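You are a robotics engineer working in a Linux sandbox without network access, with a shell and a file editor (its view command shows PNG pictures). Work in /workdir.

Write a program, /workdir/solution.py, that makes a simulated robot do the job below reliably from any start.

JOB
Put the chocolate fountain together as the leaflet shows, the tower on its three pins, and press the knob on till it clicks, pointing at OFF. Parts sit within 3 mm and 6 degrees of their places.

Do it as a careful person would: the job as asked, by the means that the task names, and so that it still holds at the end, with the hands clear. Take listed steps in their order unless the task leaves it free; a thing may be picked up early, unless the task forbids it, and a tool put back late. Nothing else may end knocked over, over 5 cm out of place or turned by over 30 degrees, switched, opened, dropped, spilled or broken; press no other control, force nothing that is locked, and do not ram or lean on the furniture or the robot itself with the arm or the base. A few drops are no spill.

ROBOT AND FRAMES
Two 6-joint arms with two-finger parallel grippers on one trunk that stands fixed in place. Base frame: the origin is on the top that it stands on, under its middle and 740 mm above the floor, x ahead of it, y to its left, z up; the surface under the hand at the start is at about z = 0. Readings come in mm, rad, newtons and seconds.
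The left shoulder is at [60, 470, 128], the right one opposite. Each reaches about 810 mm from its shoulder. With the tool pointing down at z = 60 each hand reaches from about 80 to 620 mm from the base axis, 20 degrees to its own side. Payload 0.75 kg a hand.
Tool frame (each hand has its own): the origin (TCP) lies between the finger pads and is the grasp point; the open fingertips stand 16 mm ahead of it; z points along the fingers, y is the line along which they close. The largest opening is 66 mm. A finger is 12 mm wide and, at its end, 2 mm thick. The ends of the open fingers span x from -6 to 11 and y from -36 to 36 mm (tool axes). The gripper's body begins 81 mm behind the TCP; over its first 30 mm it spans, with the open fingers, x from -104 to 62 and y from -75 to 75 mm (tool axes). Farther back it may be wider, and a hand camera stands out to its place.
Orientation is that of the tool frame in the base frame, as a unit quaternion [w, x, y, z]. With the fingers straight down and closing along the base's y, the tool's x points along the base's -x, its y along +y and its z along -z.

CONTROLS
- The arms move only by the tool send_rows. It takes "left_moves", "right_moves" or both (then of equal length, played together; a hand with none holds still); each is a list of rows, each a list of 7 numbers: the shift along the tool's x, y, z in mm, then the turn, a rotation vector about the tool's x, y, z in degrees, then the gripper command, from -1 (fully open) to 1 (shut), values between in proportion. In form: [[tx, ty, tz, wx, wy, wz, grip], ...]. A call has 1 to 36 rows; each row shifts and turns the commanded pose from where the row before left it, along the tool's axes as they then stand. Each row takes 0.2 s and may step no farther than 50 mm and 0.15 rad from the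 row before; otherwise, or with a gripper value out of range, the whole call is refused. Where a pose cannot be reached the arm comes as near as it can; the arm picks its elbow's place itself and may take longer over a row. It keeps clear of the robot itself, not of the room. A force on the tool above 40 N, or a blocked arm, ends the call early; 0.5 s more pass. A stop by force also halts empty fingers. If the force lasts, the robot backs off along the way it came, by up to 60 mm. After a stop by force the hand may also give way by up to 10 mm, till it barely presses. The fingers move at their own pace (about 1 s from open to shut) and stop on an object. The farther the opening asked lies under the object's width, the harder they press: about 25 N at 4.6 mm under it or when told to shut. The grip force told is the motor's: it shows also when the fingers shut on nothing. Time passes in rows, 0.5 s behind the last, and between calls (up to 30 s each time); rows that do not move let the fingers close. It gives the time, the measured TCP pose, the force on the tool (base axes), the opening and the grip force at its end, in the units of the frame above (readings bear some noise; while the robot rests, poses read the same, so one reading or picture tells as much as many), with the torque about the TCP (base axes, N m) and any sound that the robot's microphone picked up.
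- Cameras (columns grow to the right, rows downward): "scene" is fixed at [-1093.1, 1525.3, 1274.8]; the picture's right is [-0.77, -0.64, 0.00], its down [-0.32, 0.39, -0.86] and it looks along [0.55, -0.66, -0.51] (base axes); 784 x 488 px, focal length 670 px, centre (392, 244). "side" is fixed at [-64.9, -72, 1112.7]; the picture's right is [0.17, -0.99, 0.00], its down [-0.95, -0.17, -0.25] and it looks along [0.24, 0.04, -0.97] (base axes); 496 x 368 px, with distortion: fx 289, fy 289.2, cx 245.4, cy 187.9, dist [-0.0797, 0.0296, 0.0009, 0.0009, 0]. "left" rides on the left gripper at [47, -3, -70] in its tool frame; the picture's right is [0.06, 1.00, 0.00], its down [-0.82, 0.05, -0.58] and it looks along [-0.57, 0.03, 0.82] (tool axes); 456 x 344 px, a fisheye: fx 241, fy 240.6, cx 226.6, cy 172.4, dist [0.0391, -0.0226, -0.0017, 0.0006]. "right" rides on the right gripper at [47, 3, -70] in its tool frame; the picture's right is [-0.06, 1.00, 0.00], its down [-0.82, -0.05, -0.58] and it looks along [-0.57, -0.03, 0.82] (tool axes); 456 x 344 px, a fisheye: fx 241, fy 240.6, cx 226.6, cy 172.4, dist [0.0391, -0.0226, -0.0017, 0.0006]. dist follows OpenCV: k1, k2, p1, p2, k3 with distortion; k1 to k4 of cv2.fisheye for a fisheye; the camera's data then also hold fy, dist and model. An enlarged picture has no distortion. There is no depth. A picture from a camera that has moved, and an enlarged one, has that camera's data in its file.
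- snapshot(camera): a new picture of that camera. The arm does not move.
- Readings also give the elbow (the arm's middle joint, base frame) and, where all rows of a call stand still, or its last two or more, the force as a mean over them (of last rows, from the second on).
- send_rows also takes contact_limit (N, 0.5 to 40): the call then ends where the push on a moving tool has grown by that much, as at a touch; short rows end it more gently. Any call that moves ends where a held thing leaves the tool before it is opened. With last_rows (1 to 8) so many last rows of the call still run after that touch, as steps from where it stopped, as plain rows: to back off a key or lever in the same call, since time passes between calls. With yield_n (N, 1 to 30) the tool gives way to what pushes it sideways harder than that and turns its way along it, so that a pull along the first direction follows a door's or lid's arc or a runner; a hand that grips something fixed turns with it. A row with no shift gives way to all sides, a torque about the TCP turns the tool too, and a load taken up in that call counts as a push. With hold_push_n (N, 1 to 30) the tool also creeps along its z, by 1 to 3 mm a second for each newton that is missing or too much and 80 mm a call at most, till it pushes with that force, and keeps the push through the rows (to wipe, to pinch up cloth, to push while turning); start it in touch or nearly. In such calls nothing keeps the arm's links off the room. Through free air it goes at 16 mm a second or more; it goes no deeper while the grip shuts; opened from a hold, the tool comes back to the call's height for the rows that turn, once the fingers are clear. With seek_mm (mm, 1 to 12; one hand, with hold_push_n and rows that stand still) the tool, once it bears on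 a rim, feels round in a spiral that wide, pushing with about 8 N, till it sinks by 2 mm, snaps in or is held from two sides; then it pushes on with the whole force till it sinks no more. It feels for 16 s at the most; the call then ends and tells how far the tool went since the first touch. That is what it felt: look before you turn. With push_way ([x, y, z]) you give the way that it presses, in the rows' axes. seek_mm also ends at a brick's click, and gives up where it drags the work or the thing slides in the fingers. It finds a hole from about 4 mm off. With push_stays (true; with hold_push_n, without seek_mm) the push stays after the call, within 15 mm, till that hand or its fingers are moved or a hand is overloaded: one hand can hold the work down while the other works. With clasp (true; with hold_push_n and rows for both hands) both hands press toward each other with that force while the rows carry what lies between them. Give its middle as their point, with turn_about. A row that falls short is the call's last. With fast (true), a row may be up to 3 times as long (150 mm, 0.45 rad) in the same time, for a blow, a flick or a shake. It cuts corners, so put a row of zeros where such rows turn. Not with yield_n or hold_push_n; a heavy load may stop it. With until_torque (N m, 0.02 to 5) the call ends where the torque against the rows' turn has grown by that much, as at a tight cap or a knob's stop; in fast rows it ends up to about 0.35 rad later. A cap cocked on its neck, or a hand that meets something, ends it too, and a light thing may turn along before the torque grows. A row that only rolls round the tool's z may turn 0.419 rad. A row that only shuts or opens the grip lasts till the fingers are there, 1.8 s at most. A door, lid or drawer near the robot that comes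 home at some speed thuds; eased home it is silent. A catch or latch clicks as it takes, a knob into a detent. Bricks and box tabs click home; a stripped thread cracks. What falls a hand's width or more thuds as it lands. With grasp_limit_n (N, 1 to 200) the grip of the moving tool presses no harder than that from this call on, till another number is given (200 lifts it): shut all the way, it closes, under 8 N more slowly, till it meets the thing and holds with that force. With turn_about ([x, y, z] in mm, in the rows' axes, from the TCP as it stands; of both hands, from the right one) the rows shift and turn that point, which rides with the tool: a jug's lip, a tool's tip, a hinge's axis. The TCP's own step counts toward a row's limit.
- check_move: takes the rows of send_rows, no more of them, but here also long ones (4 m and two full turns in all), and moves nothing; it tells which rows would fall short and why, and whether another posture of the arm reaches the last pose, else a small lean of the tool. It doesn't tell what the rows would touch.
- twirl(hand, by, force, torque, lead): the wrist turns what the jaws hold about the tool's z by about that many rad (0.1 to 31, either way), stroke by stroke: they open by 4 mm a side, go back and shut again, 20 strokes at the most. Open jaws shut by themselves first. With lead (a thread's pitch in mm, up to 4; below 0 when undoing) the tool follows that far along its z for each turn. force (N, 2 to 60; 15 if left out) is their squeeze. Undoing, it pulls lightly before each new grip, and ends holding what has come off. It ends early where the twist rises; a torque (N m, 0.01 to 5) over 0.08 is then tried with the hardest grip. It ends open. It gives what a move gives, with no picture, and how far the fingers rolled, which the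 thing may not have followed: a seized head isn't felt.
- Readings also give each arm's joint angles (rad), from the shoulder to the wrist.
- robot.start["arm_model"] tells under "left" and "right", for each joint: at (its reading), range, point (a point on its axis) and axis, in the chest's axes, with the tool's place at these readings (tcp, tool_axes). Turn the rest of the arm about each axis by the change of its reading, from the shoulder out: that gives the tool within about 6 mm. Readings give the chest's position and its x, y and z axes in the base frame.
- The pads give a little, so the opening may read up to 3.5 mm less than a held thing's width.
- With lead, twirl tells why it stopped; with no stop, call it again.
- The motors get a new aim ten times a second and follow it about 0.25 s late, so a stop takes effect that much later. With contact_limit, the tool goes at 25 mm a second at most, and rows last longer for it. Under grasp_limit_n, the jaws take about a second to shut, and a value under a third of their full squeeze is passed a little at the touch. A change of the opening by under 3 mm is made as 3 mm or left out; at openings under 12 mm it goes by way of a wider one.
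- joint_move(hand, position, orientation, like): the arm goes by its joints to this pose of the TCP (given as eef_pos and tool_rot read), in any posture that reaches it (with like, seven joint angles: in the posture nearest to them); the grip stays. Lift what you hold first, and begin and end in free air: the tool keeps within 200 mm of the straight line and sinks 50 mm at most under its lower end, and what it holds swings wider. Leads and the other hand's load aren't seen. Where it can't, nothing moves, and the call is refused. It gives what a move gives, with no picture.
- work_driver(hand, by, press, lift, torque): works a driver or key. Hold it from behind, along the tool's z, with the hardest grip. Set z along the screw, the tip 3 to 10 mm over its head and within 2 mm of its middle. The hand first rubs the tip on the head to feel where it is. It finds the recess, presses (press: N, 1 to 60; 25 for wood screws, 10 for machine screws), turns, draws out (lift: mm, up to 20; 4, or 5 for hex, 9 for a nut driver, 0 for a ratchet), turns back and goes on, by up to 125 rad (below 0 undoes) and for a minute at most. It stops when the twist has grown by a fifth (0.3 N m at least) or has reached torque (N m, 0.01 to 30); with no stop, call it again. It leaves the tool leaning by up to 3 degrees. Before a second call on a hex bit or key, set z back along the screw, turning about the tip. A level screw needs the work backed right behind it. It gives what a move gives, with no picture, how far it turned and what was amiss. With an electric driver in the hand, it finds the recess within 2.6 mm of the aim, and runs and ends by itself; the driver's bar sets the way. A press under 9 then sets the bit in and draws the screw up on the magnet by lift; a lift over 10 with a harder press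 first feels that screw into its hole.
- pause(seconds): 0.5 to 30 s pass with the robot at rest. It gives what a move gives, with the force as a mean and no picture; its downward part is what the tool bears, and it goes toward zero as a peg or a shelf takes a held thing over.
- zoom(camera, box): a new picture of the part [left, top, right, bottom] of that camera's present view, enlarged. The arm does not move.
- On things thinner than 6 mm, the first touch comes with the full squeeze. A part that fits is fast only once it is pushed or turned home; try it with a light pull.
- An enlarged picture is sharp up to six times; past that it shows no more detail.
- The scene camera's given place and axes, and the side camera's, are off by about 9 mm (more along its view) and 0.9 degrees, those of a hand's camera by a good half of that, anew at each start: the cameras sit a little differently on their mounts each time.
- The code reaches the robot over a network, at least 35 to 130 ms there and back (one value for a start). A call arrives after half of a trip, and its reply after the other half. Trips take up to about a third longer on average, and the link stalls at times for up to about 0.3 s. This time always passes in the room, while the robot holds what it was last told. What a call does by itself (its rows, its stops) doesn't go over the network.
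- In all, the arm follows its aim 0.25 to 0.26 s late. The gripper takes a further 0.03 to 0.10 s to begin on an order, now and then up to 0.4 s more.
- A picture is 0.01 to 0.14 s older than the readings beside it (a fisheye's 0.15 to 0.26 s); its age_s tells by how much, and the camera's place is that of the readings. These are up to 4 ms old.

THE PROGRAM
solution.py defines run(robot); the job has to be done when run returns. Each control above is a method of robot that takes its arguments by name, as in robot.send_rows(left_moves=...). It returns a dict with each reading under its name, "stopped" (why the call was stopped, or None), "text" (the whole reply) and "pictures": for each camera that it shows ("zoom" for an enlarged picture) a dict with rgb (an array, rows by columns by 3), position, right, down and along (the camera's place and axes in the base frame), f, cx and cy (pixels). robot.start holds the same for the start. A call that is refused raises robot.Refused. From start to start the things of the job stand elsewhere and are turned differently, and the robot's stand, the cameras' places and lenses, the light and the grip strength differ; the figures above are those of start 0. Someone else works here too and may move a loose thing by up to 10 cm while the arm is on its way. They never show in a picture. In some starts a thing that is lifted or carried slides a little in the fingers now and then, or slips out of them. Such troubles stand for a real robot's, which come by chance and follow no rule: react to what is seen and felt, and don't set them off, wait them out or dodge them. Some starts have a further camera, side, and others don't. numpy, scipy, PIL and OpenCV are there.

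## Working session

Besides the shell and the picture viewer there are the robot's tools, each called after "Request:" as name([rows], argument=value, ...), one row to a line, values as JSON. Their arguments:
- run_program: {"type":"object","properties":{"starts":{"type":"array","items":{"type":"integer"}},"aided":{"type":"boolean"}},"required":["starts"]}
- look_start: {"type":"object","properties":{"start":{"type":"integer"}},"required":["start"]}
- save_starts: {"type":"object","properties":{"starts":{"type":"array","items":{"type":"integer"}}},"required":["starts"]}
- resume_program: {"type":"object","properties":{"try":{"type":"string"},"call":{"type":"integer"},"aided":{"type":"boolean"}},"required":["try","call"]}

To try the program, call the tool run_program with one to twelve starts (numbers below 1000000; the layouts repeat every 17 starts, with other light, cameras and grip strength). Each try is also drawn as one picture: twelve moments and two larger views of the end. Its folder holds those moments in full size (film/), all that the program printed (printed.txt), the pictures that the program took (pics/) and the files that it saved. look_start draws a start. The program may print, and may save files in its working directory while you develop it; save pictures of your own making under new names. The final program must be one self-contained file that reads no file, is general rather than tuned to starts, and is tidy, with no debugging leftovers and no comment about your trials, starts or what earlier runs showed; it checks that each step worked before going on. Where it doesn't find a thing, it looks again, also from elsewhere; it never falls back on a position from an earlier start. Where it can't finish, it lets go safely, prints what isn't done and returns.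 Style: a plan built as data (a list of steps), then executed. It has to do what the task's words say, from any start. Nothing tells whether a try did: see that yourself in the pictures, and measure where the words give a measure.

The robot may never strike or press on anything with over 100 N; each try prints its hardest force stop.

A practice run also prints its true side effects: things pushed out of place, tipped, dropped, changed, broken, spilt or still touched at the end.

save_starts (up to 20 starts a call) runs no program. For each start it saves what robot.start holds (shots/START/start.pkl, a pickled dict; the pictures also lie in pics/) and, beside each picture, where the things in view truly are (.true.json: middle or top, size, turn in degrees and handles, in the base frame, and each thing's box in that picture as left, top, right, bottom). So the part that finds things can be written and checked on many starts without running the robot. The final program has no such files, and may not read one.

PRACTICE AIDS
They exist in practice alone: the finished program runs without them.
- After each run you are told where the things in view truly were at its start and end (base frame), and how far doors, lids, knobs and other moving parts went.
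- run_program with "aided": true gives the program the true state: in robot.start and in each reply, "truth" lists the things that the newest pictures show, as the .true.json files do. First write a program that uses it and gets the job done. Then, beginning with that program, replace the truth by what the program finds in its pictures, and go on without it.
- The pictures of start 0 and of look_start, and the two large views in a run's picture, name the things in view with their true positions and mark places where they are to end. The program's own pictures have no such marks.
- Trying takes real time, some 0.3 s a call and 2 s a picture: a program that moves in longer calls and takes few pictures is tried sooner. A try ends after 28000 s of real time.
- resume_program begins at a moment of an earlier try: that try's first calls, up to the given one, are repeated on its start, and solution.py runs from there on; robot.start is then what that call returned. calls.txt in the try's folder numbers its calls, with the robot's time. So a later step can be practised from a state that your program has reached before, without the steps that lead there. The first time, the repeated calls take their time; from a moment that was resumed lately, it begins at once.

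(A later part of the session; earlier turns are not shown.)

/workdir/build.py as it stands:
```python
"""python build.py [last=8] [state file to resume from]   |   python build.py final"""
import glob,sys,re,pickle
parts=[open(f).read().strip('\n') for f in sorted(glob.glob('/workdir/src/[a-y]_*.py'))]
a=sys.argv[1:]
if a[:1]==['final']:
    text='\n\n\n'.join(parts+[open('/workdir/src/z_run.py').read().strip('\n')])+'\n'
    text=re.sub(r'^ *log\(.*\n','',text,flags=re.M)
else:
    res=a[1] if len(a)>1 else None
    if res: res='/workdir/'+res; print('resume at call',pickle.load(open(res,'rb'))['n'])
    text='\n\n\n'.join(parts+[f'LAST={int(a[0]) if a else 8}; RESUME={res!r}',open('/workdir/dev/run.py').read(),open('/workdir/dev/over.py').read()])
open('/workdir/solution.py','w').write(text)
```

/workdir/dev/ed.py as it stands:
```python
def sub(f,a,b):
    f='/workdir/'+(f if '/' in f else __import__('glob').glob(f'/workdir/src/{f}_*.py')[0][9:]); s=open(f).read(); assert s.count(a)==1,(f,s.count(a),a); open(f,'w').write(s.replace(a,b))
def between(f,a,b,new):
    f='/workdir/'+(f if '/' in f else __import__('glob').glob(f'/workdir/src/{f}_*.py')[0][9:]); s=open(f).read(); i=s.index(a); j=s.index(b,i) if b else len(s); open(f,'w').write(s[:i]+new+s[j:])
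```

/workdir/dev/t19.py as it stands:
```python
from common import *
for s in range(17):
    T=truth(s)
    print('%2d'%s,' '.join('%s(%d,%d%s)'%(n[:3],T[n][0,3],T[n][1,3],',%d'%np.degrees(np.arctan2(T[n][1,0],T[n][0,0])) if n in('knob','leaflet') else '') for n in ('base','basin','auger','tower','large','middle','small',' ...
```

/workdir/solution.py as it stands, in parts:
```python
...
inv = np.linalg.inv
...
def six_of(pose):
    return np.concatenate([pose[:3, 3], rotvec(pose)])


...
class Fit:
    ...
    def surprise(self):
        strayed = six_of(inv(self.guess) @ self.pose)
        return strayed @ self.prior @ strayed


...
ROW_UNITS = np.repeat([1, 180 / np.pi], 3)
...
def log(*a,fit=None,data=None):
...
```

```bash
cd /workdir; cat src/i_spotting.py src/j_eyes.py
```

```text
# ----------------------------------------------------------------------------------------------
# Spotting things on the table by their colours and silhouettes
# ----------------------------------------------------------------------------------------------

COLOUR_OF = {"base": "red", "basin": "pale", "auger": "pale", "tower": "brown", "large tier": "pale",
             "middle tier": "pale", "small tier": "pale", "crown": "brown", "knob": "pale"}

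Find = namedtuple("Find", "score name pose")


def colour_masks(rgb):
    """Colours are judged against the table's wood, which takes out the light and the camera's cast."""
    logs = np.log(cv2.GaussianBlur(rgb.astype(np.float32), (0, 0), 1.0) + 8)
    red, yellow, light = logs[..., 0] - logs[..., 1], logs[..., 1] - logs[..., 2], logs[..., 0]
    woody = (red > 0.12) & (red < 0.6) & (yellow > 0.4) & (light > 4)
    wood = [np.median(a[woody]) for a in (red, yellow, light)] if woody.sum() > 500 else [0.33, 0.7, 5.0]
    red, yellow, light = red / wood[0], yellow / wood[1], light - wood[2]
    masks = {"pale": (yellow < 0.45) & (red < 0.62) & (light > -0.9),
             "red": (red > 2.6) & (light > -0.55),
             "brown": (red > 0.9) & (light < -0.55) & (yellow < 0.95 * red)}
    masks["wood"] = (yellow > 0.5) & (light > -1.1) & ~masks["red"] & ~masks["brown"]
    return masks


def grown(mask, pixels):
    return cv2.dilate(mask.astype(np.uint8), cv2.getStructuringElement(cv2.MORPH_ELLIPSE, (2 * pixels + 1,) * 2)) > 0


def silhouette(picture, blocks, pose):
    """The pixels that some blocks cover, and how many they would cover in an endless picture."""
    mask, area = np.zeros(picture.rgb.shape[:2], np.uint8), 0.0
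    for block in blocks:
        corners = apply(pose, block.corners)
        if (corners[:, 2] > 1).any():
            halfway = (corners[:, None] + corners[None, ::max(1, len(corners) // 8)]).reshape(-1, 3) / 2
            hull = cv2.convexHull(picture.project(np.vstack([corners, halfway])).clip(-3000, 3000).round().astype(np.int32))
            cv2.fillConvexPoly(mask, hull, 1)
            area = max(area, cv2.contourArea(hull))
    return mask > 0, max(area, mask.sum(), 1)


def blobs(mask):
    """The larger patches of a mask, each filled out to its convex hull."""
    mask = cv2.morphologyEx(mask.astype(np.uint8), cv2.MORPH_OPEN, np.ones((2, 2), np.uint8))
    mask = cv2.morphologyEx(mask, cv2.MORPH_CLOSE, np.ones((4, 4), np.uint8))
    for contour in cv2.findContours(mask, cv2.RETR_EXTERNAL, cv2.CHAIN_APPROX_SIMPLE)[0]:
        hull = cv2.convexHull(contour)
        if cv2.contourArea(hull) > 50:
            yield cv2.fillConvexPoly(np.zeros_like(mask), hull, 1) > 0


def on_level(picture, camera, mask, height):
    """Where the ray through a mask's middle comes down to a height."""
    moments = cv2.moments(mask.astype(np.uint8))
    ray = camera[:3, :3] @ picture.rays([moments["m10"] / moments["m00"], moments["m01"] / moments["m00"]])[0]
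    return camera[:3, 3] + ray * (height - camera[2, 3]) / min(ray[2], -0.05)


def cover(picture, camera, clear, blob, name, yaw):
    """Stands a part on the table so that it covers a blob; tells how well it does, and its pose."""
    foot = STAND_HEIGHT if name == "auger" else 0.0
    height = foot + BULKS[name][-1].middle[2]
    aim = on_level(picture, camera, blob, height)
    pose = upright([*aim[:2], foot], yaw)
    for _ in range(3):
        mask, area = silhouette(picture, BULKS[name], inv(camera) @ pose)
        mask &= clear
        if not 0.4 < mask.sum() / blob.sum() < 2.5:
            return 0.0, pose, mask
        pose = shifted(pose, aim - on_level(picture, camera, mask, height))
    return (mask & blob).sum() / (mask | blob).sum() * min(1, mask.sum() / area / 0.8), pose, mask


def spot_parts(picture, camera, clear, names):
    """All that a picture shows of the named parts standing on the table, by silhouette and then by edges."""
    masks = colour_masks(picture.rgb)
    for colour in {COLOUR_OF[name] for name in names}:
        for blob in blobs(masks[colour] & clear):
            rim = grown(blob, 8) & ~grown(blob, 3) & clear
            if not rim.any() or masks["wood"][rim].mean() < 0.4:
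                continue
            for name in (name for name in names if COLOUR_OF[name] == colour):
                overlap, pose, mask = max((cover(picture, camera, clear, blob & clear, name, yaw)
                                           for yaw in around(12 if name == "base" else 1)), key=lambda option: option[0])
                if overlap > 0.5:
                    shape = SHAPES[name] if name == "base" else SHAPES[name][:1]
                    fit = fit_shape([picture], shape, inv(camera) @ pose, spread_of([6, 6, 3], [2, 2, 10]), tries=2)
                    yield Find(overlap * np.sqrt(fit.match), name, shifted(pose, (camera @ fit.pose - pose)[:3, 3] * [1, 1, 0]))


def footprint(name):
    return norm(BULKS[name][0].corners[:, :2], axis=1).max()


def best_finds(finds, taken):
    """One pose for each part: those that most pictures agree on come first, and none where another stands."""
    def agreeing(find):
        return [each for each in finds if each.name == find.name and norm((each.pose - find.pose)[:2, 3]) < 30]

    def support(find):
        return sum(each.score - 0.4 for each in agreeing(find))

    finds, chosen = [find for find in finds if find.score > 0.45], {}
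    for find in sorted(finds, key=lambda find: -support(find) * find.score):
        apart = all(norm((find.pose - pose)[:2, 3]) > 0.85 * (footprint(find.name) + footprint(other))
                    for other, pose in {**taken, **chosen}.items())
        if find.name not in chosen and support(find) > 0.15 and apart:
            chosen[find.name] = frame(np.median([each.pose[:3, 3] for each in agreeing(find)], axis=0), find.pose[:3, :3])
    return chosen


MAP_CELL = 6.0
MAP = np.mgrid[-100:900:MAP_CELL, -800:800:MAP_CELL].transpose(1, 2, 0)


def table_map(picture, camera, clear):
    """Seen from above, which cells of the table a picture shows as wood, and which as pale."""
    points = apply(inv(camera), np.pad(MAP.reshape(-1, 2), ((0, 0), (0, 1))))
    pixels = picture.project(points).astype(np.float32).reshape(MAP.shape)
    masks = colour_masks(picture.rgb)
    return [cv2.remap((masks[colour] & clear).astype(np.float32), pixels, None, cv2.INTER_NEAREST) for colour in ("wood", "pale")]


def spot_leaflet(maps):
    """The leaflet's foot: a pale strip of its width where no picture shows wood, with wood before and beside it."""
    wood, pale = np.max(maps, axis=0)
    bare = wood - pale * (1 - wood)
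    half = BOARD[:, 1].max()
    offsets = np.mgrid[-45:46, -45:46].transpose(1, 2, 0) * MAP_CELL
    options = []
    for yaw in rad(np.arange(-45, 46, 3)):
        x, y = (offsets @ rot_z(yaw)[:2, :2]).transpose(2, 0, 1)
        strip, within, beside = (x > 0) & (x < 40), np.abs(y) < half, (np.abs(y) > half) & (np.abs(y) < half + 30)
        zones = [(-1, strip & within), (1, (x < 0) & (x > -30) & within), (0.5, strip & beside),
                 (-0.5, strip & within & (np.abs(y) > half - 30))]
        score = cv2.filter2D(bare, -1, sum(weight * zone / zone.sum() for weight, zone in zones).astype(np.float32)) / 3
        cell = np.unravel_index(score.argmax(), score.shape)
        options.append(Find(score[cell], "leaflet", upright([*MAP[cell], 0], yaw)))
    return max(options, key=lambda find: find.score)
# ----------------------------------------------------------------------------------------------
# Looking: every fit of a known thing improves the knowledge of the thing and of the arm
# ----------------------------------------------------------------------------------------------

ON_TABLE = spread_of([15, 15, 0.3], [0.2, 0.2, 6])
ROUND_ON_TABLE = spread_of([10, 10, 0.3], [0.2, 0.2, 0.1])
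SLACK = spread_of(0.5, 0.3)
SLIDE = spread_of([3, 0.3, 3], [1.5, 6, 1.5])     # in the tool's axes
GOOD_MATCH = 0.5

FOLD = {"basin": 3, "tower": 3, "auger": 1, "knob": 1}     # the parts that are not round, and their symmetry

Shot = namedtuple("Shot", "side joints picture")


def bounds(name):
    """A ball around a thing, in its own frame."""
    corners = np.vstack([block.corners for block in BULKS[name]])
    middle = (corners.min(0) + corners.max(0)) / 2
    return middle, norm(corners - middle, axis=1).max()


class Eyes:
    def __init__(self, robot, world, arms):
        self.robot, self.world, self.arms = robot, world, arms
        self.lens = {side: Picture(robot.start["pictures"][side]) for side in SIDES}
        self.keyed = {"base", "leaflet"}    # the things whose turn about their axis is known

    def things(self):
        return [name for name in SHAPES if name in self.world.slot]

    def shape(self, name):
        return SHAPES[name] if name in self.keyed else SHAPES[name][:1]

    def shoot(self, side):
        return Shot(side, dict(self.world.joints), Picture(self.robot.snapshot(camera=side)["pictures"][side]))

    def close_up(self, side, point, radius):
        """A picture of a ball in the base frame, enlarged where that shows more."""
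        lens, seen = self.lens[side], apply(self.world.pose(None, side + " camera"), point)
        half = max(38, max(radius, 40) * lens.f[0] / norm(seen))
        if half > 125:
            return self.shoot(side).picture
        u, v = np.clip(lens.project(seen)[0], half, lens.size - half)
        reply = self.robot.zoom(camera=side, box=[round(a) for a in (u - half, v - half, u + half, v + half)])
        return Picture(reply["pictures"]["zoom"])

    def portrait(self, side, name, margin=8):
        middle, radius = bounds(name)
        return self.close_up(side, apply(self.world.pose(name), middle), radius + margin)

    def recall(self, joints):
        for side in SIDES:
            self.world.move_arm(side, joints[side])

    def screens(self, side, name):
        """The shapes that may hide a thing from a camera, with their poses."""
        camera = side + " camera"
        middle, radius = bounds(name)
        target = apply(self.world.pose(name, camera), middle)
        screens = [(finger_shape(self.arms.gap(each)) + (HAND_SHAPE if each != side else []), self.world.pose(each, camera))
                   for each in SIDES]
        for other in self.things():
            pose, (middle, reach) = self.world.pose(other, camera), bounds(other)
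            centre = apply(pose, middle)
            nearest = target * np.clip(centre @ target / (target @ target), 0, 1)
            if other != name and norm(centre - nearest) < radius + reach:
                screens.append((SHAPES[other], pose))
        return screens

    def fit(self, name, side, pictures, shape=None):
        camera = side + " camera"
        return fit_shape(pictures, shape or self.shape(name), self.world.pose(name, camera),
                         2 * self.world.doubt(name, camera) + SLACK, self.screens(side, name))

    def measure(self, name, side, pictures, shape=None, least=GOOD_MATCH):
        """Fits a thing near where it is thought to be, and learns from that if the fit is good."""
        fit = self.fit(name, side, pictures, shape)
        good = fit.match > least and fit.count >= 20 and fit.surprise() < 25
        log("measure", name, side, good, round(fit.match, 2), fit.count, round(fit.surprise(), 1), six_of(inv(fit.guess) @ fit.pose) * ROW_UNITS, fit=fit)
        if good:
            self.world.learn(name, side + " camera", fit.pose, fit.information, fit.pull)
        return good

    def track(self, name, side, picture):
        """Measures a held part, which may have slid or swung between the pads."""
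        self.world.loosen(name, spread_of(0.2, 0.3))
        calm, spread = self.fit(name, side, [picture]), self.world.spread.copy()
        to_part = adjoint(inv(self.world.local[name]) @ frame(TIP))
        self.world.loosen(name, to_part @ SLIDE @ to_part.T)
        slid = self.fit(name, side, [picture])
        if slid.match < calm.match + 0.04 and calm.surprise() < 6:
            self.world.spread = spread
        else:
            log("SLID", name, calm.match, slid.match, calm.surprise(), six_of(inv(slid.guess) @ slid.pose) * ROW_UNITS)
        return self.measure(name, side, [picture])

    def watch(self, name, marks, sides):
        """Looks at a part and at some marks near it, first with the working hand; tells whether it and a mark were seen."""
        seen = set()
        middle, radius = bounds(name)
        for side in sides:
            own = side == sides[0]
            picture = self.close_up(side, apply(self.world.pose(name), middle / 2), radius + (30 if own else 15))
            for each in (name, *marks) if own else (*marks, name):
                if self.track(each, side, picture) if self.world.parent[each] == side else self.measure(each, side, [picture]):
                    seen.add(each)
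        return name in seen and (len(seen) > 1 or not marks)

    def recognise(self, name, side):
        """Measures a part in a close picture, with its turn if it is not round."""
        pictures = [self.portrait(side, name, 15)]
        if name not in FOLD or name in self.keyed:
            return self.measure(name, side, pictures)
        return (name == "auger" or self.measure(name, side, pictures)) and self.find_turn(name, side, pictures)

    def find_turn(self, name, side, pictures):
        """Finds how a part is turned about its axis by its pins, holes, blade or pointer."""
        camera = side + " camera"
        pose, doubt = self.world.pose(name, camera), 2 * self.world.doubt(name, camera) + SLACK
        doubt[5], doubt[:, 5], doubt[5, 5] = 0, 0, rad(6) ** 2
        screens = self.screens(side, name) + [(SHAPES[name][:1], pose)]
        marks, fits = SHAPES[name][1:] + [STAND] * (name == "auger"), []
        for yaw in np.arange(0, 2 * np.pi / FOLD[name], rad(15 if name == "auger" else 10)):
            turn = adjoint(upright(0 * UP, -yaw))
            fits.append(fit_shape(pictures, marks, pose @ upright(0 * UP, yaw), turn @ doubt @ turn.T, screens, 2))
        best = max(fits, key=lambda fit: fit.match * min(1, fit.count / 12) - 0.003 * fit.surprise())
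        log("turn", name, np.array([fit.match for fit in fits]), best.count, fit=best)
        if best.match < GOOD_MATCH:
            return False
        self.world.turn(name, yaw_of(inv(pose) @ best.pose))
        self.world.loosen(name, spread_of(0, [0, 0, 3]))
        self.world.learn(name, camera, best.pose, best.information, best.pull)
        self.keyed.add(name)
        return self.measure(name, side, pictures)

    def find_fingers(self, shot):
        """Learns how the camera sits on its hand from the open fingers in its picture."""
        camera = shot.side + " camera"
        guess, spread = self.world.pose(shot.side, camera), spread_of([4.5, 4.5, 2], 0.3)
        fit = max((fit_shape([shot.picture], finger_shape(self.arms.gap(shot.side)), guess @ nudge([0, 0, depth, 0, 0, 0]), spread)
                   for depth in range(-9, 10, 3)), key=lambda fit: fit.match)
        log("fingers", shot.side, round(fit.match, 2), six_of(inv(guess) @ fit.pose) * ROW_UNITS)
        if fit.match > GOOD_MATCH:
            self.world.learn(shot.side, camera, fit.pose, fit.information / 4, fit.pull / 4)

    def clear_part(self, shot, without):
        """The pixels of a picture that neither the robot nor a known thing covers."""
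        camera, picture = shot.side + " camera", shot.picture
        covers = [(finger_shape(self.arms.gap(shot.side)), self.world.pose(shot.side, camera))]
        covers += [([block], self.world.pose(None, camera) @ pose) for pose, block in ROBOT_BULKS[:1]]
        covers += [(BULKS[name], self.world.pose(name, camera)) for name in self.things() if name not in without]
        covered = np.any([silhouette(picture, blocks, pose)[0] for blocks, pose in covers], axis=0)
        pixels = np.indices(covered.shape)[::-1].reshape(2, -1).T
        return ~grown(covered, 4) & picture.holds(pixels, 0).reshape(covered.shape)

    def in_each(self, shots):
        """Goes through earlier pictures with the arms as they were then."""
        now = dict(self.world.joints)
        for shot in shots:
            self.recall(shot.joints)
            yield shot
        self.recall(now)

    def spot(self, shots, names):
        """Finds things anywhere on the table in some pictures; tells which ones."""
        if names == ["leaflet"] and shots:
            find = spot_leaflet([table_map(shot.picture, self.world.pose(shot.side + " camera"), self.clear_part(shot, names))
                                 for shot in self.in_each(shots)])
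            log("leaflet", find.score)
            found = {"leaflet": find.pose} if find.score > 0.5 else {}
        else:
            finds = [find for shot in self.in_each(shots)
                     for find in spot_parts(shot.picture, self.world.pose(shot.side + " camera"), self.clear_part(shot, names), names)]
            found = best_finds(finds, {name: self.world.pose(name) for name in self.things()
                                       if name not in (*names, "leaflet") and self.world.parent[name] not in SIDES})
        for name, pose in found.items():
            self.world.put(name, None, pose, ON_TABLE if name == "base" else ROUND_ON_TABLE)
            self.keyed -= {name} - {"base", "leaflet"}
            if name == "auger":
                self.world.put("stand", None, shifted(pose, -STAND_HEIGHT * UP), ROUND_ON_TABLE)
        nearest_first = sorted(shots, key=lambda shot: min([self.slant(shot, name) for name in found], default=0))
        for shot in self.in_each(nearest_first):
            for name in found.keys() - {"leaflet", "auger"}:    # print and blade would mislead the fit
                self.measure(name, shot.side, [shot.picture])
        return list(found)

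    def slant(self, shot, name):
        tool = self.world.local[shot.side + " shoulder"] @ links(shot.joints[shot.side])[2]
        return norm(self.world.pose(name)[:2, 3] - tool[:2, 3])
```

```bash
cd /workdir; cat src/n_worker.py src/z_run.py dev/run.py
```

```text
# ----------------------------------------------------------------------------------------------
# Doing the job
# ----------------------------------------------------------------------------------------------

SURVEY = {"right": [(260, -90), (400, -130), (260, -320), (100, -200)], "left": [(380, 150), (480, 330), (280, 420), (150, 220)]}
FAR_PLACES = {"right": [(520, -250), (400, -500), (100, -520), (-50, -200)], "left": [(600, 200), (600, 520), (350, 620), (20, 200)]}
SURVEY_ORDER = [["base"], ["basin", "tower"], ["large tier", "middle tier", "small tier", "crown", "knob", "auger"], ["leaflet"]]
VIEWS = {"auger": ((55, 45, 65), (240, 280)), "tower": ((35, 45, 25), (260, 300)), "base": ((35, 45, 25), (300, 340)),
         "flat": ((25, 35, 15, 45), (230, 270)), "seated": ((60, 50, 70, 40), (240, 280, 330, 390)),
         "table": ((20, 10, 30, 40, 50), (430, 380, 480))}     # slants in degrees, and distances
IN_HAND = spread_of([0.8, 0.8, 0.8], [1.0, 1.0, 1.5])
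LET_GO = spread_of(1.5, [1.5, 1.5, 4])
SEATED = spread_of([0.7, 0.7, 0.3], [0.4, 0.4, 60])
ROUNDS = 8


class Worker:
    def __init__(self, robot):
        self.robot, self.world = robot, World()
        self.arms = Arms(robot, self.world)
        self.eyes = Eyes(robot, self.world, self.arms)
        self.unsure = {"base", *FOLD}       # the parts that need a close look before they are used
        self.grasp = None                   # that of the hand which is at a part or holds it
        self.tries_with_grasp = 0

    # Going and looking

    def room(self, side, **options):
        return Room(self.world, side, self.arms.gap(side), **options)

    def go(self, side, joints, pace=35):
        self.arms.regain_aim(side)
        if np.abs(joints - self.world.joints[side]).max() > 0.03:
            self.arms.swing(side, self.room(side).route(joints), pace)

    def free_hands(self, point):
        """The empty hands, the nearer to a point first."""
        free = [side for side in SIDES if side not in (self.world.parent.get(name) for name in HOLDS)]
        return sorted(free, key=lambda side: norm(self.world.pose(side + " shoulder")[:2, 3] - point[:2]))

    def look_down(self, side, point):
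        """A picture of the table around a point, in a list that is empty if there is no place to take it from."""
        self.go(OTHER[side], HOME if self.world.surveyed else self.world.joints[OTHER[side]])
        for joints in islice(self.room(side).viewpoints(np.array([*point[:2], 0.0]), *VIEWS["table"], 260), 1):
            self.go(side, joints)
            return [self.eyes.shoot(side)]
        return []

    def survey(self):
        shots = []
        for side in SIDES:
            self.arms.regain_aim(side)
        for side, points in SURVEY.items():
            own = [shot for point in points for shot in self.look_down(side, point)]
            self.eyes.find_fingers(self.eyes.shoot(side))
            self.go(side, HOME)
            shots += own
        missing = [name for names in SURVEY_ORDER for name in set(names) - set(self.eyes.spot(shots, names))]
        log("missing", missing)
        for name in missing:
            self.search(name, [])
        self.world.surveyed = True

    def examine(self, name):
        """Takes close looks at a part where it is thought to be; tells whether it is there."""
        middle, radius = bounds(name)
        target = apply(self.world.pose(name), middle)
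        kind = "seated" if self.world.parent[name] else name if name in VIEWS else "flat"
        bearing, looks = None, 0
        for side in self.free_hands(target) * 2:
            view = next(self.room(side, other_postures=[HOME]).viewpoints(target, *VIEWS[kind], radius + 25, bearing), None)
            if view is not None and looks < 2:
                self.go(OTHER[side], HOME)
                self.go(side, view)
                bearing, looks = heading(target - self.world.pose(side + " camera")[:3, 3]), looks + 1
                if self.eyes.recognise(name, side):
                    self.unsure.discard(name)
                    return True
        return False

    def search(self, name, first_places):
        """Looks all over the table for a part."""
        places = [(side, place) for place in first_places for side in self.free_hands(place)]
        places += [(side, point) for side in self.free_hands(UP) for point in SURVEY[side] + FAR_PLACES[side]]
        for side, point in places:
            if self.eyes.spot(self.look_down(side, point), [name]) and (name == "leaflet" or self.examine(name)):
                return
        raise Trouble(f"the {name} is not to be found")

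    def find(self, name):
        if name in self.unsure and not self.examine(name):
            self.search(name, [self.world.pose(name)[:3, 3]])

    def off_seat(self, step):
        """A part's shift (mm), lean and turn (degrees) from the nearest of its seats."""
        pose = inv(frame(step.seat)) @ self.world.pose(step.part, step.onto)
        turn = 0 if step.turns == ANY else abs(wrap(yaw_of(pose), 2 * np.pi / step.turns))
        return pose[:3, 3], np.degrees(lean_of(pose)), np.degrees(turn)

    def seated(self, step):
        shift, lean, turn = self.off_seat(step)
        if step.clicks:
            return self.arms.clicked and self.world.parent[step.part] == step.onto and turn < 2.5
        return self.world.parent[step.part] == step.onto and norm(shift) < 2.8 and lean < 4 and turn < 5.5

    # Taking a part

    def sight(self, name, side):
        if not self.eyes.measure(name, side, [self.eyes.portrait(side, name)]):
            self.unsure.add(name)
            raise Trouble(f"the {name} is not where it was")

    def grip(self, name, grasp):
        side = grasp.side

        def tool():
            return self.world.pose(name) @ grasp.pose

        away = behind if self.world.parent[name] else hover
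        self.go(OTHER[side], HOME)
        self.go(side, self.world.joints_for(side, away(tool())))
        self.arms.open_to(side, grasp.opening)
        self.sight(name, side)
        self.grasp, self.tries_with_grasp = grasp, 0
        self.arms.glide(side, tool() + 0.35 * (away(tool()) - tool()))
        self.sight(name, side)
        self.arms.glide(side, tool(), 4)
        self.arms.trim(side, tool(), PAD, 0.7, 3)
        self.sight(name, side)
        self.arms.trim(side, tool(), PAD, 1.2, 2)
        self.arms.set_grip(side, SHUT)
        log("gap", name, self.arms.gap(side), grasp.width)
        if not self.gripping():
            raise Trouble(f"the fingers missed the {name}")
        self.world.hang(name, side)
        self.world.loosen(name, IN_HAND)

    def lift(self, step):
        """Raises the held part till it is free of the fountain or well over the table."""
        side, shift = self.grasp.side, self.off_seat(step)[0]
        if not self.fast(step):
            rise = step.height - shift[2] if norm(shift[:2]) < 30 else min(LIFT, LIFT + 15 - self.world.pose(step.part)[2, 3])
            self.arms.glide(side, shifted(self.world.pose(side), max(rise, 0) * UP), 5)
        self.eyes.track(step.part, side, self.eyes.portrait(side, step.part))

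    def gripping(self):
        return -4.5 < self.arms.gap(self.grasp.side) - self.grasp.width < 2

    def fast(self, step):
        """Whether the part has clicked home; from then on it can only be turned."""
        return step.clicks and self.arms.clicked

    # Setting it down

    def set_down(self, step, move):
        name, side, other = step.part, move.grasp.side, OTHER[move.grasp.side]
        height, gates = (step.height, step.gates) if move.onto else (LIFT, ())
        marks = [move.onto] + [each.part for each in PLAN[:PLAN.index(step)] if each.onto == move.onto == "tower"][-1:]
        sides = [side]

        def tool_at(height):
            return self.world.pose(move.onto) @ shifted(move.seat, height * UP) @ inv(self.world.local[name])

        def over_seat():
            return (inv(move.seat) @ self.world.pose(name, move.onto))[2, 3]

        def look():
            seen = self.eyes.watch(name, marks if move.onto else [], sides)
            log("look", seen, six_of(inv(move.seat) @ self.world.pose(name, move.onto)) * ROW_UNITS, self.arms.gap(side))
            return seen

        def pass_gate(gate):
            if not 0 < over_seat() - gate < 15:
                self.arms.glide(side, tool_at(gate + 5))
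                look()
            self.arms.trim(side, tool_at(gate + 3), self.world.local[name][:3, 3], 0.5, 5)
            log("at gate", six_of(inv(move.seat) @ self.world.pose(name, move.onto)) * ROW_UNITS)
            for depth in (4, 7):
                if over_seat() > gate - 3:
                    self.arms.glide(side, tool_at(gate - depth), 2, 0)
            look()
            if over_seat() > gate - 2.5:
                self.arms.seek(side, 6, 3)
                look()
                self.arms.regain_aim(side)
            return over_seat() < gate - 2.5

        self.tries_with_grasp += 1
        if norm(self.arms.miss(side, tool_at(height), PAD)) > 20:
            self.go(other, HOME)
            self.go(side, self.world.joints_for(side, tool_at(height)), 25)
        if move.onto and self.post_watcher(other, step, [self.world.joints_for(side, tool_at(h)) for h in (height, 0)]):
            sides.append(other)
        if not look() and move.onto:
            self.unsure.add(move.onto)
            raise Trouble(f"the {name} and the {move.onto} are not seen together")
        for gate in gates:
            if over_seat() > gate - 2.5 and not any(pass_gate(gate) for _ in range(2)):
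                raise Trouble(f"the {name} does not go down")
        for depth in (0.5, 3):
            if over_seat() > 1:
                self.arms.glide(side, tool_at(-depth), 4, 0)
        look()
        if step.clicks and move.onto:
            self.press(side)
        elif over_seat() > 2:
            self.arms.push(side, 5)
            look()
            if over_seat() > 2.5:
                raise Trouble(f"the {name} does not go home")
        self.let_go(name, move.onto)
        if not look():
            self.unsure.add(name)

    def post_watcher(self, side, step, working_postures):
        """Brings the free hand's camera to where it sees the seat from the side."""
        target = apply(self.world.pose(step.onto), np.add(step.seat, (step.gates[-1] + 10) * UP))
        bearing = heading(links(working_postures[-1])[2][:3, 2])
        view = next(self.room(side, other_postures=working_postures).viewpoints(target, *VIEWS["seated"], 100, bearing), None)
        if view is not None:
            self.go(side, view)
        return view is not None

    def press(self, side):
        for force in (8, 13, 17, 20, 22):
            if not self.arms.clicked:
                self.arms.push(side, force)
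        if not self.arms.clicked:
            raise Trouble("the knob does not click")

    def turn_home(self, step):
        """Turns the gripped knob about its shaft till it points at OFF."""
        name, side = step.part, self.grasp.side
        for _ in range(3):
            self.eyes.watch(name, [step.onto], [side])
            pose, error = self.world.pose(name), yaw_of(self.world.pose(name, step.onto))
            log("turning", np.degrees(error))
            if abs(error) > rad(1):
                self.arms.glide(side, pose @ upright(0 * UP, -error) @ inv(self.world.local[name]), 4, 0)
        self.let_go(name, step.onto)
        self.unsure.add(name)

    def let_go(self, name, onto):
        side = self.grasp.side
        self.arms.regain_aim(side)
        self.world.hang(name, onto)
        self.world.loosen(name, LET_GO)
        self.leave(behind if onto else hover)

    def leave(self, away):
        side = self.grasp.side
        self.arms.open_to(side, self.grasp.opening)
        self.grasp = None
        self.arms.glide(side, away(self.world.pose(side)))

    # Steps, and trouble on the way

    def back_off(self, step):
        """Brings the working hand clear after trouble. A part that it still holds stays in it."""
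        if self.grasp is None:
            return
        name, side = step.part, self.grasp.side
        self.arms.take(self.robot.pause(seconds=1))
        self.arms.regain_aim(side)
        if self.world.parent[name] != side:
            self.unsure.add(name)
            self.leave(hover)
        elif self.gripping():
            self.lift(step)
        else:
            log("LOST", name, self.world.pose(name)[:3, 3], self.arms.gap(side))
            shift = self.off_seat(step)[0]
            onto, place = (step.onto, step.seat) if norm(shift[:2]) < 15 else (None, self.world.pose(name)[:3, 3] * [1, 1, 0])
            self.world.put(name, onto, upright(place), spread_of([8, 8, 4], [4, 4, 0.1]))
            self.eyes.keyed.discard(name)
            self.unsure.add(name)
            self.leave(hover)

    def advance(self, step):
        """One move of a part toward its seat; tells whether it was there already."""
        name = step.part
        self.find(step.onto)
        self.find(name)
        if self.seated(step):
            self.world.learn(name, step.onto, upright(step.seat, yaw_of(self.world.local[name])), inv(SEATED))
            return True
        move = Chooser(self.world, step, self.grasp).choose(by_table=bool(self.grasp) and self.tries_with_grasp > 1)
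        log("move", name, move.grasp.side, move.cost, move.onto, move.seat[:3, 3], (self.world.pose(name) @ move.grasp.pose)[:3, 2])
        if self.grasp is None:
            self.grip(name, move.grasp)
            self.lift(step)
        if self.fast(step):
            self.turn_home(step)
        else:
            self.set_down(step, move)
        return False

    def carry_out(self, step):
        for _ in range(ROUNDS):
            try:
                if self.advance(step):
                    return
            except Trouble as trouble:
                print(f"{step.part}: {trouble}")
                log("TROUBLE", trouble)
                self.back_off(step)
        raise Trouble(f"the {step.part} does not come to its place")

    def inspect(self):
        """A last look at the whole fountain; tells the steps that have come undone."""
        for step in PLAN:
            self.world.loosen(step.part, spread_of(1, 1))
        target = apply(self.world.pose("base"), (-30, 0, 130))
        for side in self.free_hands(target):
            view = next(self.room(side).viewpoints(target, (60, 50, 70, 40), (330, 380, 430), 170, 0.0), None)
            if view is not None:
                self.go(side, view)
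                picture = self.eyes.close_up(side, target, 150)
                for name in ("base", *(step.part for step in PLAN)):
                    self.eyes.measure(name, side, [picture])
                break
        log("inspect", [np.hstack(self.off_seat(step)).round(1).tolist() for step in PLAN])
        return [step for step in PLAN if not self.seated(step)]

    def retire(self, to_do):
        """Sets down what is still held and brings both hands clear."""
        for step in to_do[:1] * 2:
            with suppress(Trouble, self.robot.Refused):
                self.back_off(step)
                if self.grasp:
                    self.set_down(step, Chooser(self.world, step, self.grasp).set_aside())
        for side in SIDES * 2:
            with suppress(Trouble, self.robot.Refused):
                self.go(side, HOME)
def run(robot):
    worker = Worker(robot)
    to_do = list(PLAN)
    try:
        worker.survey()
        while to_do:
            worker.carry_out(to_do[0])
            to_do.pop(0)
        to_do = worker.inspect()
    except Exception as error:
        print(f"Giving up: {error}")
    worker.retire(to_do)
    print("Not in place: " + ", ".join(step.part for step in to_do) if to_do else "The fountain is put together.")
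import pickle,time,base64,traceback,os
np.set_printoptions(precision=2,suppress=True,linewidth=200)
class Counting:
    def __init__(s,robot,n=0): s.robot,s.n,s.start,s.Refused,s.t=robot,n,robot.start,robot.Refused,0
    def __getattr__(s,k):
        def f(**a):
            r=getattr(s.robot,k)(**a); s.n+=1; s.t=r.get('time_s',s.t)
            extra={x:y for x,y in r.items() if not x.startswith(("left_","right_","chest")) and "allow a turn" not in x and x not in('text','pictures','time_s','stops so far') and not x.startswith('stopped in') and y}
            if extra: log('REPLY',k,extra)
            return r
        return f
DEV=dict(robot=None,k=0)
def keep(name,x):
    with open(name,'ab') as f: pickle.dump(x,f)
def log(*a,fit=None,data=None):
    if data is not None: return keep('moves.pkl',dict(data,n=DEV['robot'].n))
    line=' '.join(f'{x:.2f}' if isinstance(x,(float,np.floating)) else str(x) for x in a)
    if fit is not None and DEV.get('draw',True) and DEV.get('surveyed'):
        DEV['k']+=1; pic=fit.pictures[0]; im=pic.rgb.copy()
        for pose,col in ((fit.guess,(0,120,255)),(fit.pose,(0,255,0))):
            o=Outline(pic,fit.shape,pose,fit.others,6)
            for u,v in o.pixels(pose): cv2.circle(im,(int(round(u*8)),int(round(v*8))),4,col,-1,cv2.LINE_AA,3)
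        cv2.putText(im,f"{DEV['k']} {a[1]} {fit.match:.2f}",(3,14),0,0.45,(0,255,255),1,cv2.LINE_AA)
        key=lambda sh: next((n for n in SHAPES if SHAPES[n][0] is sh[0]),None) or (2*(sh[0].corners[:,1].min()+0.2),len(sh))
        keep('fits.pkl',dict(k=DEV['k'],name=a[1],kind=a[0],side=a[2] if a[0]=='measure' else None,jpg=cv2.imencode('.jpg',pic.rgb,[cv2.IMWRITE_JPEG_QUALITY,97])[1],f=pic.f,centre=pic.centre,bend=pic.bend,pose=fit.pose,guess=fit.guess,prior=fit.prior,match=fit.match,others=[(key(sh),P) for sh,P in fit.others]))
        os.makedirs('fits',exist_ok=True); cv2.imwrite(f"fits/{DEV['k']:03d}.jpg",im[:,:,::-1]); line+=f" #{DEV['k']}"
    if a[0]=='measure' and a[3] and a[6]<12: line='. '+line
    with open('log.txt','a') as f: f.write(f"{DEV['robot'].n} {line}\n")
def dump(w,k):
    a=dict(w.arms.__dict__); [a.pop(x) for x in('robot','world')]; a['reply']={x:y for x,y in a['reply'].items() if x!='pictures'}
    e={x:y for x,y in w.eyes.__dict__.items() if x not in('robot','world','arms','lens')}
    lens={s:{x:y for x,y in p.__dict__.items() if x not in('rgb','levels')} for s,p in w.eyes.lens.items()}
    o={x:y for x,y in w.__dict__.items() if x not in('robot','world','arms','eyes')}; o['grasp']=None
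    pickle.dump(dict(n=w.robot.n,k=k,world=w.world.__dict__,arms=a,eyes=e,lens=lens,own=o),open(f'state{k}.pkl','wb'))
    log('STATE',k,'t',w.robot.t,'cpu',time.process_time())
def restore(robot,st):
    def new(c,d): o=c.__new__(c); o.__dict__.update(d); return o
    W=new(World,st['world']); A=new(Arms,dict(st['arms'],robot=robot,world=W))
    E=new(Eyes,dict(st['eyes'],robot=robot,world=W,arms=A,lens={s:new(Picture,d) for s,d in st['lens'].items()}))
    return new(Worker,dict(st['own'],robot=robot,world=W,arms=A,eyes=E))
def scene(w,point,half):
    if 'scene' not in DEV: DEV['scene']=w.robot.snapshot(camera='scene')['pictures']['scene']
    p=DEV['scene']; d=point-p['position']; u=p['cx']+p['f']*(d@p['right'])/(d@p['along']); v=p['cy']+p['f']*(d@p['down'])/(d@p['along'])
    return w.robot.zoom(camera='scene',box=[int(u-half),int(v-half),int(u+half),int(v+half)])['pictures']['zoom']['rgb']
def run(robot):
    st=pickle.load(open(RESUME,'rb')) if RESUME else None
    R=DEV['robot']=Counting(robot,st['n'] if st else 0)
    w=None; todo=PLAN
    try:
        if st: w=restore(R,st)
        else: w=Worker(R); w.survey()
        DEV['surveyed']=True
        for k in range(min(st['k'],7) if st else 0,LAST):
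            todo=PLAN[k:]; dump(w,k); w.carry_out(PLAN[k]); log('RESULT',PLAN[k].part,*w.off_seat(PLAN[k]))
        dump(w,LAST)
        todo=w.inspect() if LAST==8 else []
    except Exception:
        log(traceback.format_exc()); print(traceback.format_exc().splitlines()[-1][:200])
    if w: w.retire(todo)
    if todo: print('NOT DONE',[s.part for s in todo])
```

```bash
cd /workdir/dev && python - <<'E'
from ed import *
sub('j','''        if slid.match < calm.match + 0.04 and calm.surprise() < 6:
            self.world.spread = spread
        else:
            log("SLID", name, calm.match, slid.match, calm.surprise(), six_of(inv(slid.guess) @ slid.pose) * ROW_UNITS)
''','''        log("SLID" if slid.match >= calm.match + 0.04 or calm.surprise() >= 6 else ". calm", name, calm.match, slid.match, calm.surprise(), six_of(inv(slid.guess) @ slid.pose) * ROW_UNITS)
        if slid.match < calm.match + 0.04 and calm.surprise() < 6:
            self.world.spread = spread
''')
E
cd /workdir; python build.py final; python -c "import ast;ast.parse(open('solution.py').read())"; python -m pyflakes solution.py; awk '$1>=280' runs/024_start205/log.txt | cut -c1-200; cat dev/common2.py dev/t15.py dev/t19.py
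```

```text
280 at gate [-0.44 -1.34 16.2  -0.27 -0.01 -0.1 ]
283 . measure crown right True 0.76 201 0.20 [ 0.01 -0.12 -0.09 -0.1  -0.18  0.  ] #204
283 measure tower right False 0.00 0 0.00 [ 0.  0.  0. -0. -0. -0.] #205
283 . measure small tier right True 0.87 104 0.40 [ 0.14  0.3   0.09 -0.    0.19 -0.  ] #206
284 . measure tower left True 0.64 21 3.20 [-0.34 -0.18  0.89  0.13 -0.23  0.01] #207
284 . measure small tier left True 0.83 259 0.90 [ 0.19 -0.36 -0.03  0.06 -0.23 -0.  ] #208
284 . measure crown left True 0.58 317 0.60 [ 0.06 -0.2   0.11  0.24  0.24  0.  ] #209
284 look True [ 0.7   0.1   3.09 -0.08  0.   -0.21] 54.90
286 . measure crown right True 0.74 201 0.30 [ 0.01 -0.13 -0.04 -0.2  -0.18  0.  ] #210
286 measure tower right False 0.00 0 0.00 [ 0.  0.  0.  0.  0. -0.] #211
286 . measure small tier right True 0.86 101 0.60 [-0.08 -0.35  0.17 -0.02  0.19 -0.  ] #212
287 measure tower left False 0.00 0 0.00 [ 0.  0. -0.  0. -0.  0.] #213
287 . measure small tier left True 0.84 255 0.30 [ 0.04 -0.06 -0.    0.1  -0.16 -0.  ] #214
287 . measure crown left True 0.60 322 0.80 [-0.32  0.   -0.    0.2   0.3   0.  ] #215
287 look True [-0.47 -0.12 -0.04  0.07  0.12  0.08] 54.90
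290 . measure crown right True 0.67 281 0.00 [-0.24  0.28 -0.13 -0.22  0.05  0.  ] #216
290 measure tower right False 0.00 0 0.00 [ 0.  0.  0.  0. -0.  0.] #217
290 . measure small tier right True 0.85 151 1.00 [ 0.02 -0.09  0.37  0.06  0.35 -0.  ] #218
291 measure tower left False 0.00 0 0.00 [ 0.  0.  0. -0. -0.  0.] #219
291 . measure small tier left True 0.83 254 0.50 [-0.13  0.05  0.21  0.09 -0.17 -0.  ] #220
291 . measure crown left True 0.57 436 0.30 [ 0.07  0.03  0.19  0.19 -0.07  0.  ] #221
291 look True [-0.54  0.06 -0.15 -0.08  0.11  0.08] 65.70
291 RESULT crown [ 0.35  0.35 -0.15] 0.11 0.00
291 STATE 7 t 592.60 cpu 49.21
294 . measure knob left True 0.56 174 1.90 [ 2.18 -0.78  0.17 -0.45 -0.04  0.02] #222
294 turn knob [0.09 0.16 0.15 0.16 0.92 0.96 0.99 0.99 0.97 0.32 0.15 0.12 0.13 0.07 0.04 0.04 0.07 0.05 0.08 0.07 0.06 0.04 0.04 0.05 0.05 0.09 0.09 0.01 0.02 0.08 0.06 0.1  0.1  0.1  0.09 0.08] 29 #
294 . measure knob left True 0.61 204 0.50 [ 0.05 -0.1   0.15 -0.17  0.26 -0.05] #224
294 move knob left 13.28 None [540. 475.   0.] [-0.41 -0.09 -0.91]
297 . measure knob left True 0.64 180 0.50 [-0.63 -0.34 -0.41 -0.14  0.03 -0.1 ] #225
299 measure knob left False 0.07 186 8.60 [-0.44  1.44  2.06  0.06  0.06  0.06] #226
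299 TROUBLE the knob is not where it was
304 measure knob left False 0.06 205 10.70 [-0.95  3.57  1.55  0.25  0.07 -0.07] #227
309 measure knob right False 0.13 196 13.40 [ 0.56 -5.32 -2.17 -0.23  0.05  0.04] #228
327 . measure knob left True 0.79 25 0.00 [ 0.22  0.44  0.   -0.    0.   -0.  ] #229
329 . measure knob left True 0.62 174 0.70 [ 1.21 -1.28 -0.23 -0.25 -0.11  0.  ] #230
329 turn knob [0.1  0.13 0.12 0.15 0.21 0.81 0.89 0.94 0.95 0.93 0.35 0.17 0.11 0.13 0.12 0.09 0.12 0.06 0.04 0.04 0.06 0.04 0.   0.07 0.03 0.06 0.08 0.01 0.08 0.11 0.07 0.12 0.1  0.11 0.1  0.09] 29 #
329 . measure knob left True 0.65 201 0.60 [-0.1   0.03 -0.12 -0.27  0.17 -0.28] #232
329 move knob left 15.66 None [470. 475.   0.] [-0.7  -0.06 -0.71]
332 . measure knob left True 0.65 170 0.10 [-0.11 -0.05 -0.25 -0.05  0.05 -0.25] #233
334 . measure knob left True 0.62 184 0.50 [-0.42  0.32 -0.44  0.08  0.17  0.04] #234
338 . measure knob left True 0.66 185 2.20 [-0.35  0.51 -0.19 -0.52 -0.13  0.19] #235
339 gap knob 27.00 28.60
341 . measure knob left True 0.68 152 1.50 [-0.25  1.41 -0.18  0.99  0.05  0.27] #236
344 . measure knob left True 0.69 124 1.30 [ 0.03 -0.42  0.15 -0.58 -0.48  0.22] #237
344 look True [ 0.92  0.25 42.3  -0.42 -0.72  0.05] 27.00
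346 . measure knob left True 0.71 123 0.60 [ 0.08 -0.29  0.13 -0.32 -0.36  0.27] #238
346 look True [ 0.63  0.61 -0.71 -0.15 -0.54  0.34] 27.00
349 . measure knob left True 0.72 146 1.40 [ 0.34 -0.78  0.27 -2.15 -1.05  1.47] #239
349 look True [ 0.88  0.06 -0.53 -2.17 -1.55  1.67] 41.10
349 move knob left 4.98 base [-112.1    0.    30.3] [-0.19  0.1  -0.98]
352 . measure knob left True 0.61 208 2.00 [ 0.25 -0.08 -0.56  0.46  0.98  0.81] #240
354 . measure knob left True 0.63 190 1.50 [ 0.03  0.31  0.34  0.7   0.4  -0.09] #241
359 . measure knob left True 0.63 182 1.90 [ 0.19  0.26 -0.01  0.71  0.35 -0.11] #242
360 gap knob 27.60 28.60
362 . measure knob left True 0.60 161 0.70 [-0.13  0.63 -0.48  0.87 -0.13 -0.49] #243
362 TROUBLE no clear way for the left arm
365 . measure knob left True 0.59 162 0.20 [-0.02  0.11 -0.11  0.43 -0.05 -0.27] #244
365 move knob left 3.06 base [-112.1    0.    30.3] [-0.18  0.08 -0.98]
365 TROUBLE no clear way for the left arm
368 . measure knob left True 0.60 163 0.10 [-0.02  0.05 -0.09  0.19 -0.05 -0.07] #245
368 move knob left 11.33 None [435. 475.   0.] [-0.18  0.08 -0.98]
370 . measure knob left True 0.62 137 0.30 [-0.04 -0.02 -0.02  0.35  0.03 -0.39] #246
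370 look True [-0.59 -0.02 44.39  0.11  0.08 -0.18] 27.60
372 . measure knob left True 0.64 136 0.50 [-0.04  0.03 -0.02  0.35  0.32 -0.42] #247
372 look True [-0.38  0.32 -0.76  0.31  0.18 -0.44] 27.60
375 . measure knob left True 0.69 174 0.30 [-0.37  0.27  0.81  0.61  0.68  0.48] #248
375 look True [-0.72  0.55 -0.15  0.84  0.78  0.06] 40.80
375 move knob left 4.77 base [-112.1    0.    30.3] [-0.16 -0.01 -0.99]
378 . measure knob left True 0.66 201 0.50 [ 0.45  0.11 -0.02  0.04 -0.27  0.12] #249
380 . measure knob left True 0.67 192 0.30 [ 0.2  -0.23  0.07 -0.2  -0.01 -0.22] #250
382 . measure knob left True 0.65 181 0.20 [ 0.01  0.01 -0.27 -0.09 -0.04 -0.16] #251
383 gap knob 27.60 28.60
385 . measure knob left True 0.59 163 0.80 [ 0.04  0.17 -0.42 -0.98 -0.74  0.7 ] #252
385 TROUBLE no clear way for the left arm
388 . measure knob left True 0.59 163 0.30 [-0.02 -0.01 -0.19  0.04 -0.42 -0.14] #253
388 move knob left 3.29 base [-112.1    0.    30.3] [-0.17 -0.01 -0.99]
388 TROUBLE no clear way for the left arm
391 . measure knob left True 0.60 163 0.10 [ 0.01 -0.   -0.05 -0.12 -0.14  0.18] #254
391 move knob left 11.40 None [400. 475.   0.] [-0.17 -0.01 -0.99]
393 . measure knob left True 0.62 138 0.00 [-0.03 -0.   -0.04  0.03 -0.1   0.02] #255
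393 look True [-0.   -0.32 43.58  0.12 -0.18  0.01] 27.60
395 . measure knob left True 0.63 139 0.60 [0.13 0.03 0.24 0.02 0.52 0.15] #256
395 look True [ 0.75 -0.    0.29  0.    0.42  0.03] 27.60
398 . measure knob left True 0.69 173 0.10 [ 0.33  0.34 -0.23  0.39  0.54  0.42] #257
398 look True [1.07 0.3  0.11 0.33 0.93 0.47] 40.50
398 Traceback (most recent call last):
  File "solution.py", line 1933, in run
    todo=PLAN[k:]; dump(w,k); w.carry_out(PLAN[k]); log('RESULT',PLAN[k].part,*w.off_seat(PLAN[k]))
                              ~~~~~~~~~~~^^^^^^^^^
  File "solution.py", line 1847, in carry_out
    raise Trouble(f"the {step.part} does not come to its place")
<run_path>.Trouble: the knob does not come to its place
from common import *
from mock import Mock
G=load(*[f.split('/')[-1][:-3] for f in sorted(glob.glob('/workdir/src/[a-y]_*.py'))]); G['log']=lambda *a,**k:None; globals().update(G)
NM={'large tier':'large','middle tier':'middle','small tier':'small'}
def layout(s):
    T=truth(s); T['leaflet']=T['leaflet']@frame((-96.5,0,0))
    R=Mock(s%17); W=World(); A=Arms(R,W); W.surveyed=True
    for n in BULKS: W.put(n,None,T[NM.get(n,n)],ON_TABLE)
    return W
from common2 import *
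for s in map(int,sys.argv[1:]):
    W=layout(s); out=[]; t=time.time()
    for st in PLAN:
        for k in range(3):
            try: m=Chooser(W,st,None).choose()
            except Trouble: out.append(f'{st.part[:4]}:NONE'); W.put(st.part,None,W.pose(st.onto)@upright(st.seat,0),ON_TABLE); break
            z=m.grasp.pose[:3]
            out.append(f"{st.part[:2]}:{m.grasp.side[0]}{m.cost:.1f}t{np.degrees(np.arcsin(-z[2,0])):.0f}"+('' if m.onto else '>(%d,%d)'%tuple(m.seat[:2,3])))
            W.put(st.part,None,W.pose(m.onto)@m.seat,ON_TABLE)
            if m.onto: break
    print(s,round(time.time()-t),' '.join(out),flush=True)
from common import *
for s in range(17):
    T=truth(s)
    print('%2d'%s,' '.join('%s(%d,%d%s)'%(n[:3],T[n][0,3],T[n][1,3],',%d'%np.degrees(np.arctan2(T[n][1,0],T[n][0,0])) if n in('knob','leaflet') else '') for n in ('base','basin','auger','tower','large','middle','small','crown','knob','leaflet')))
python3.13: No module named pyflakes
```

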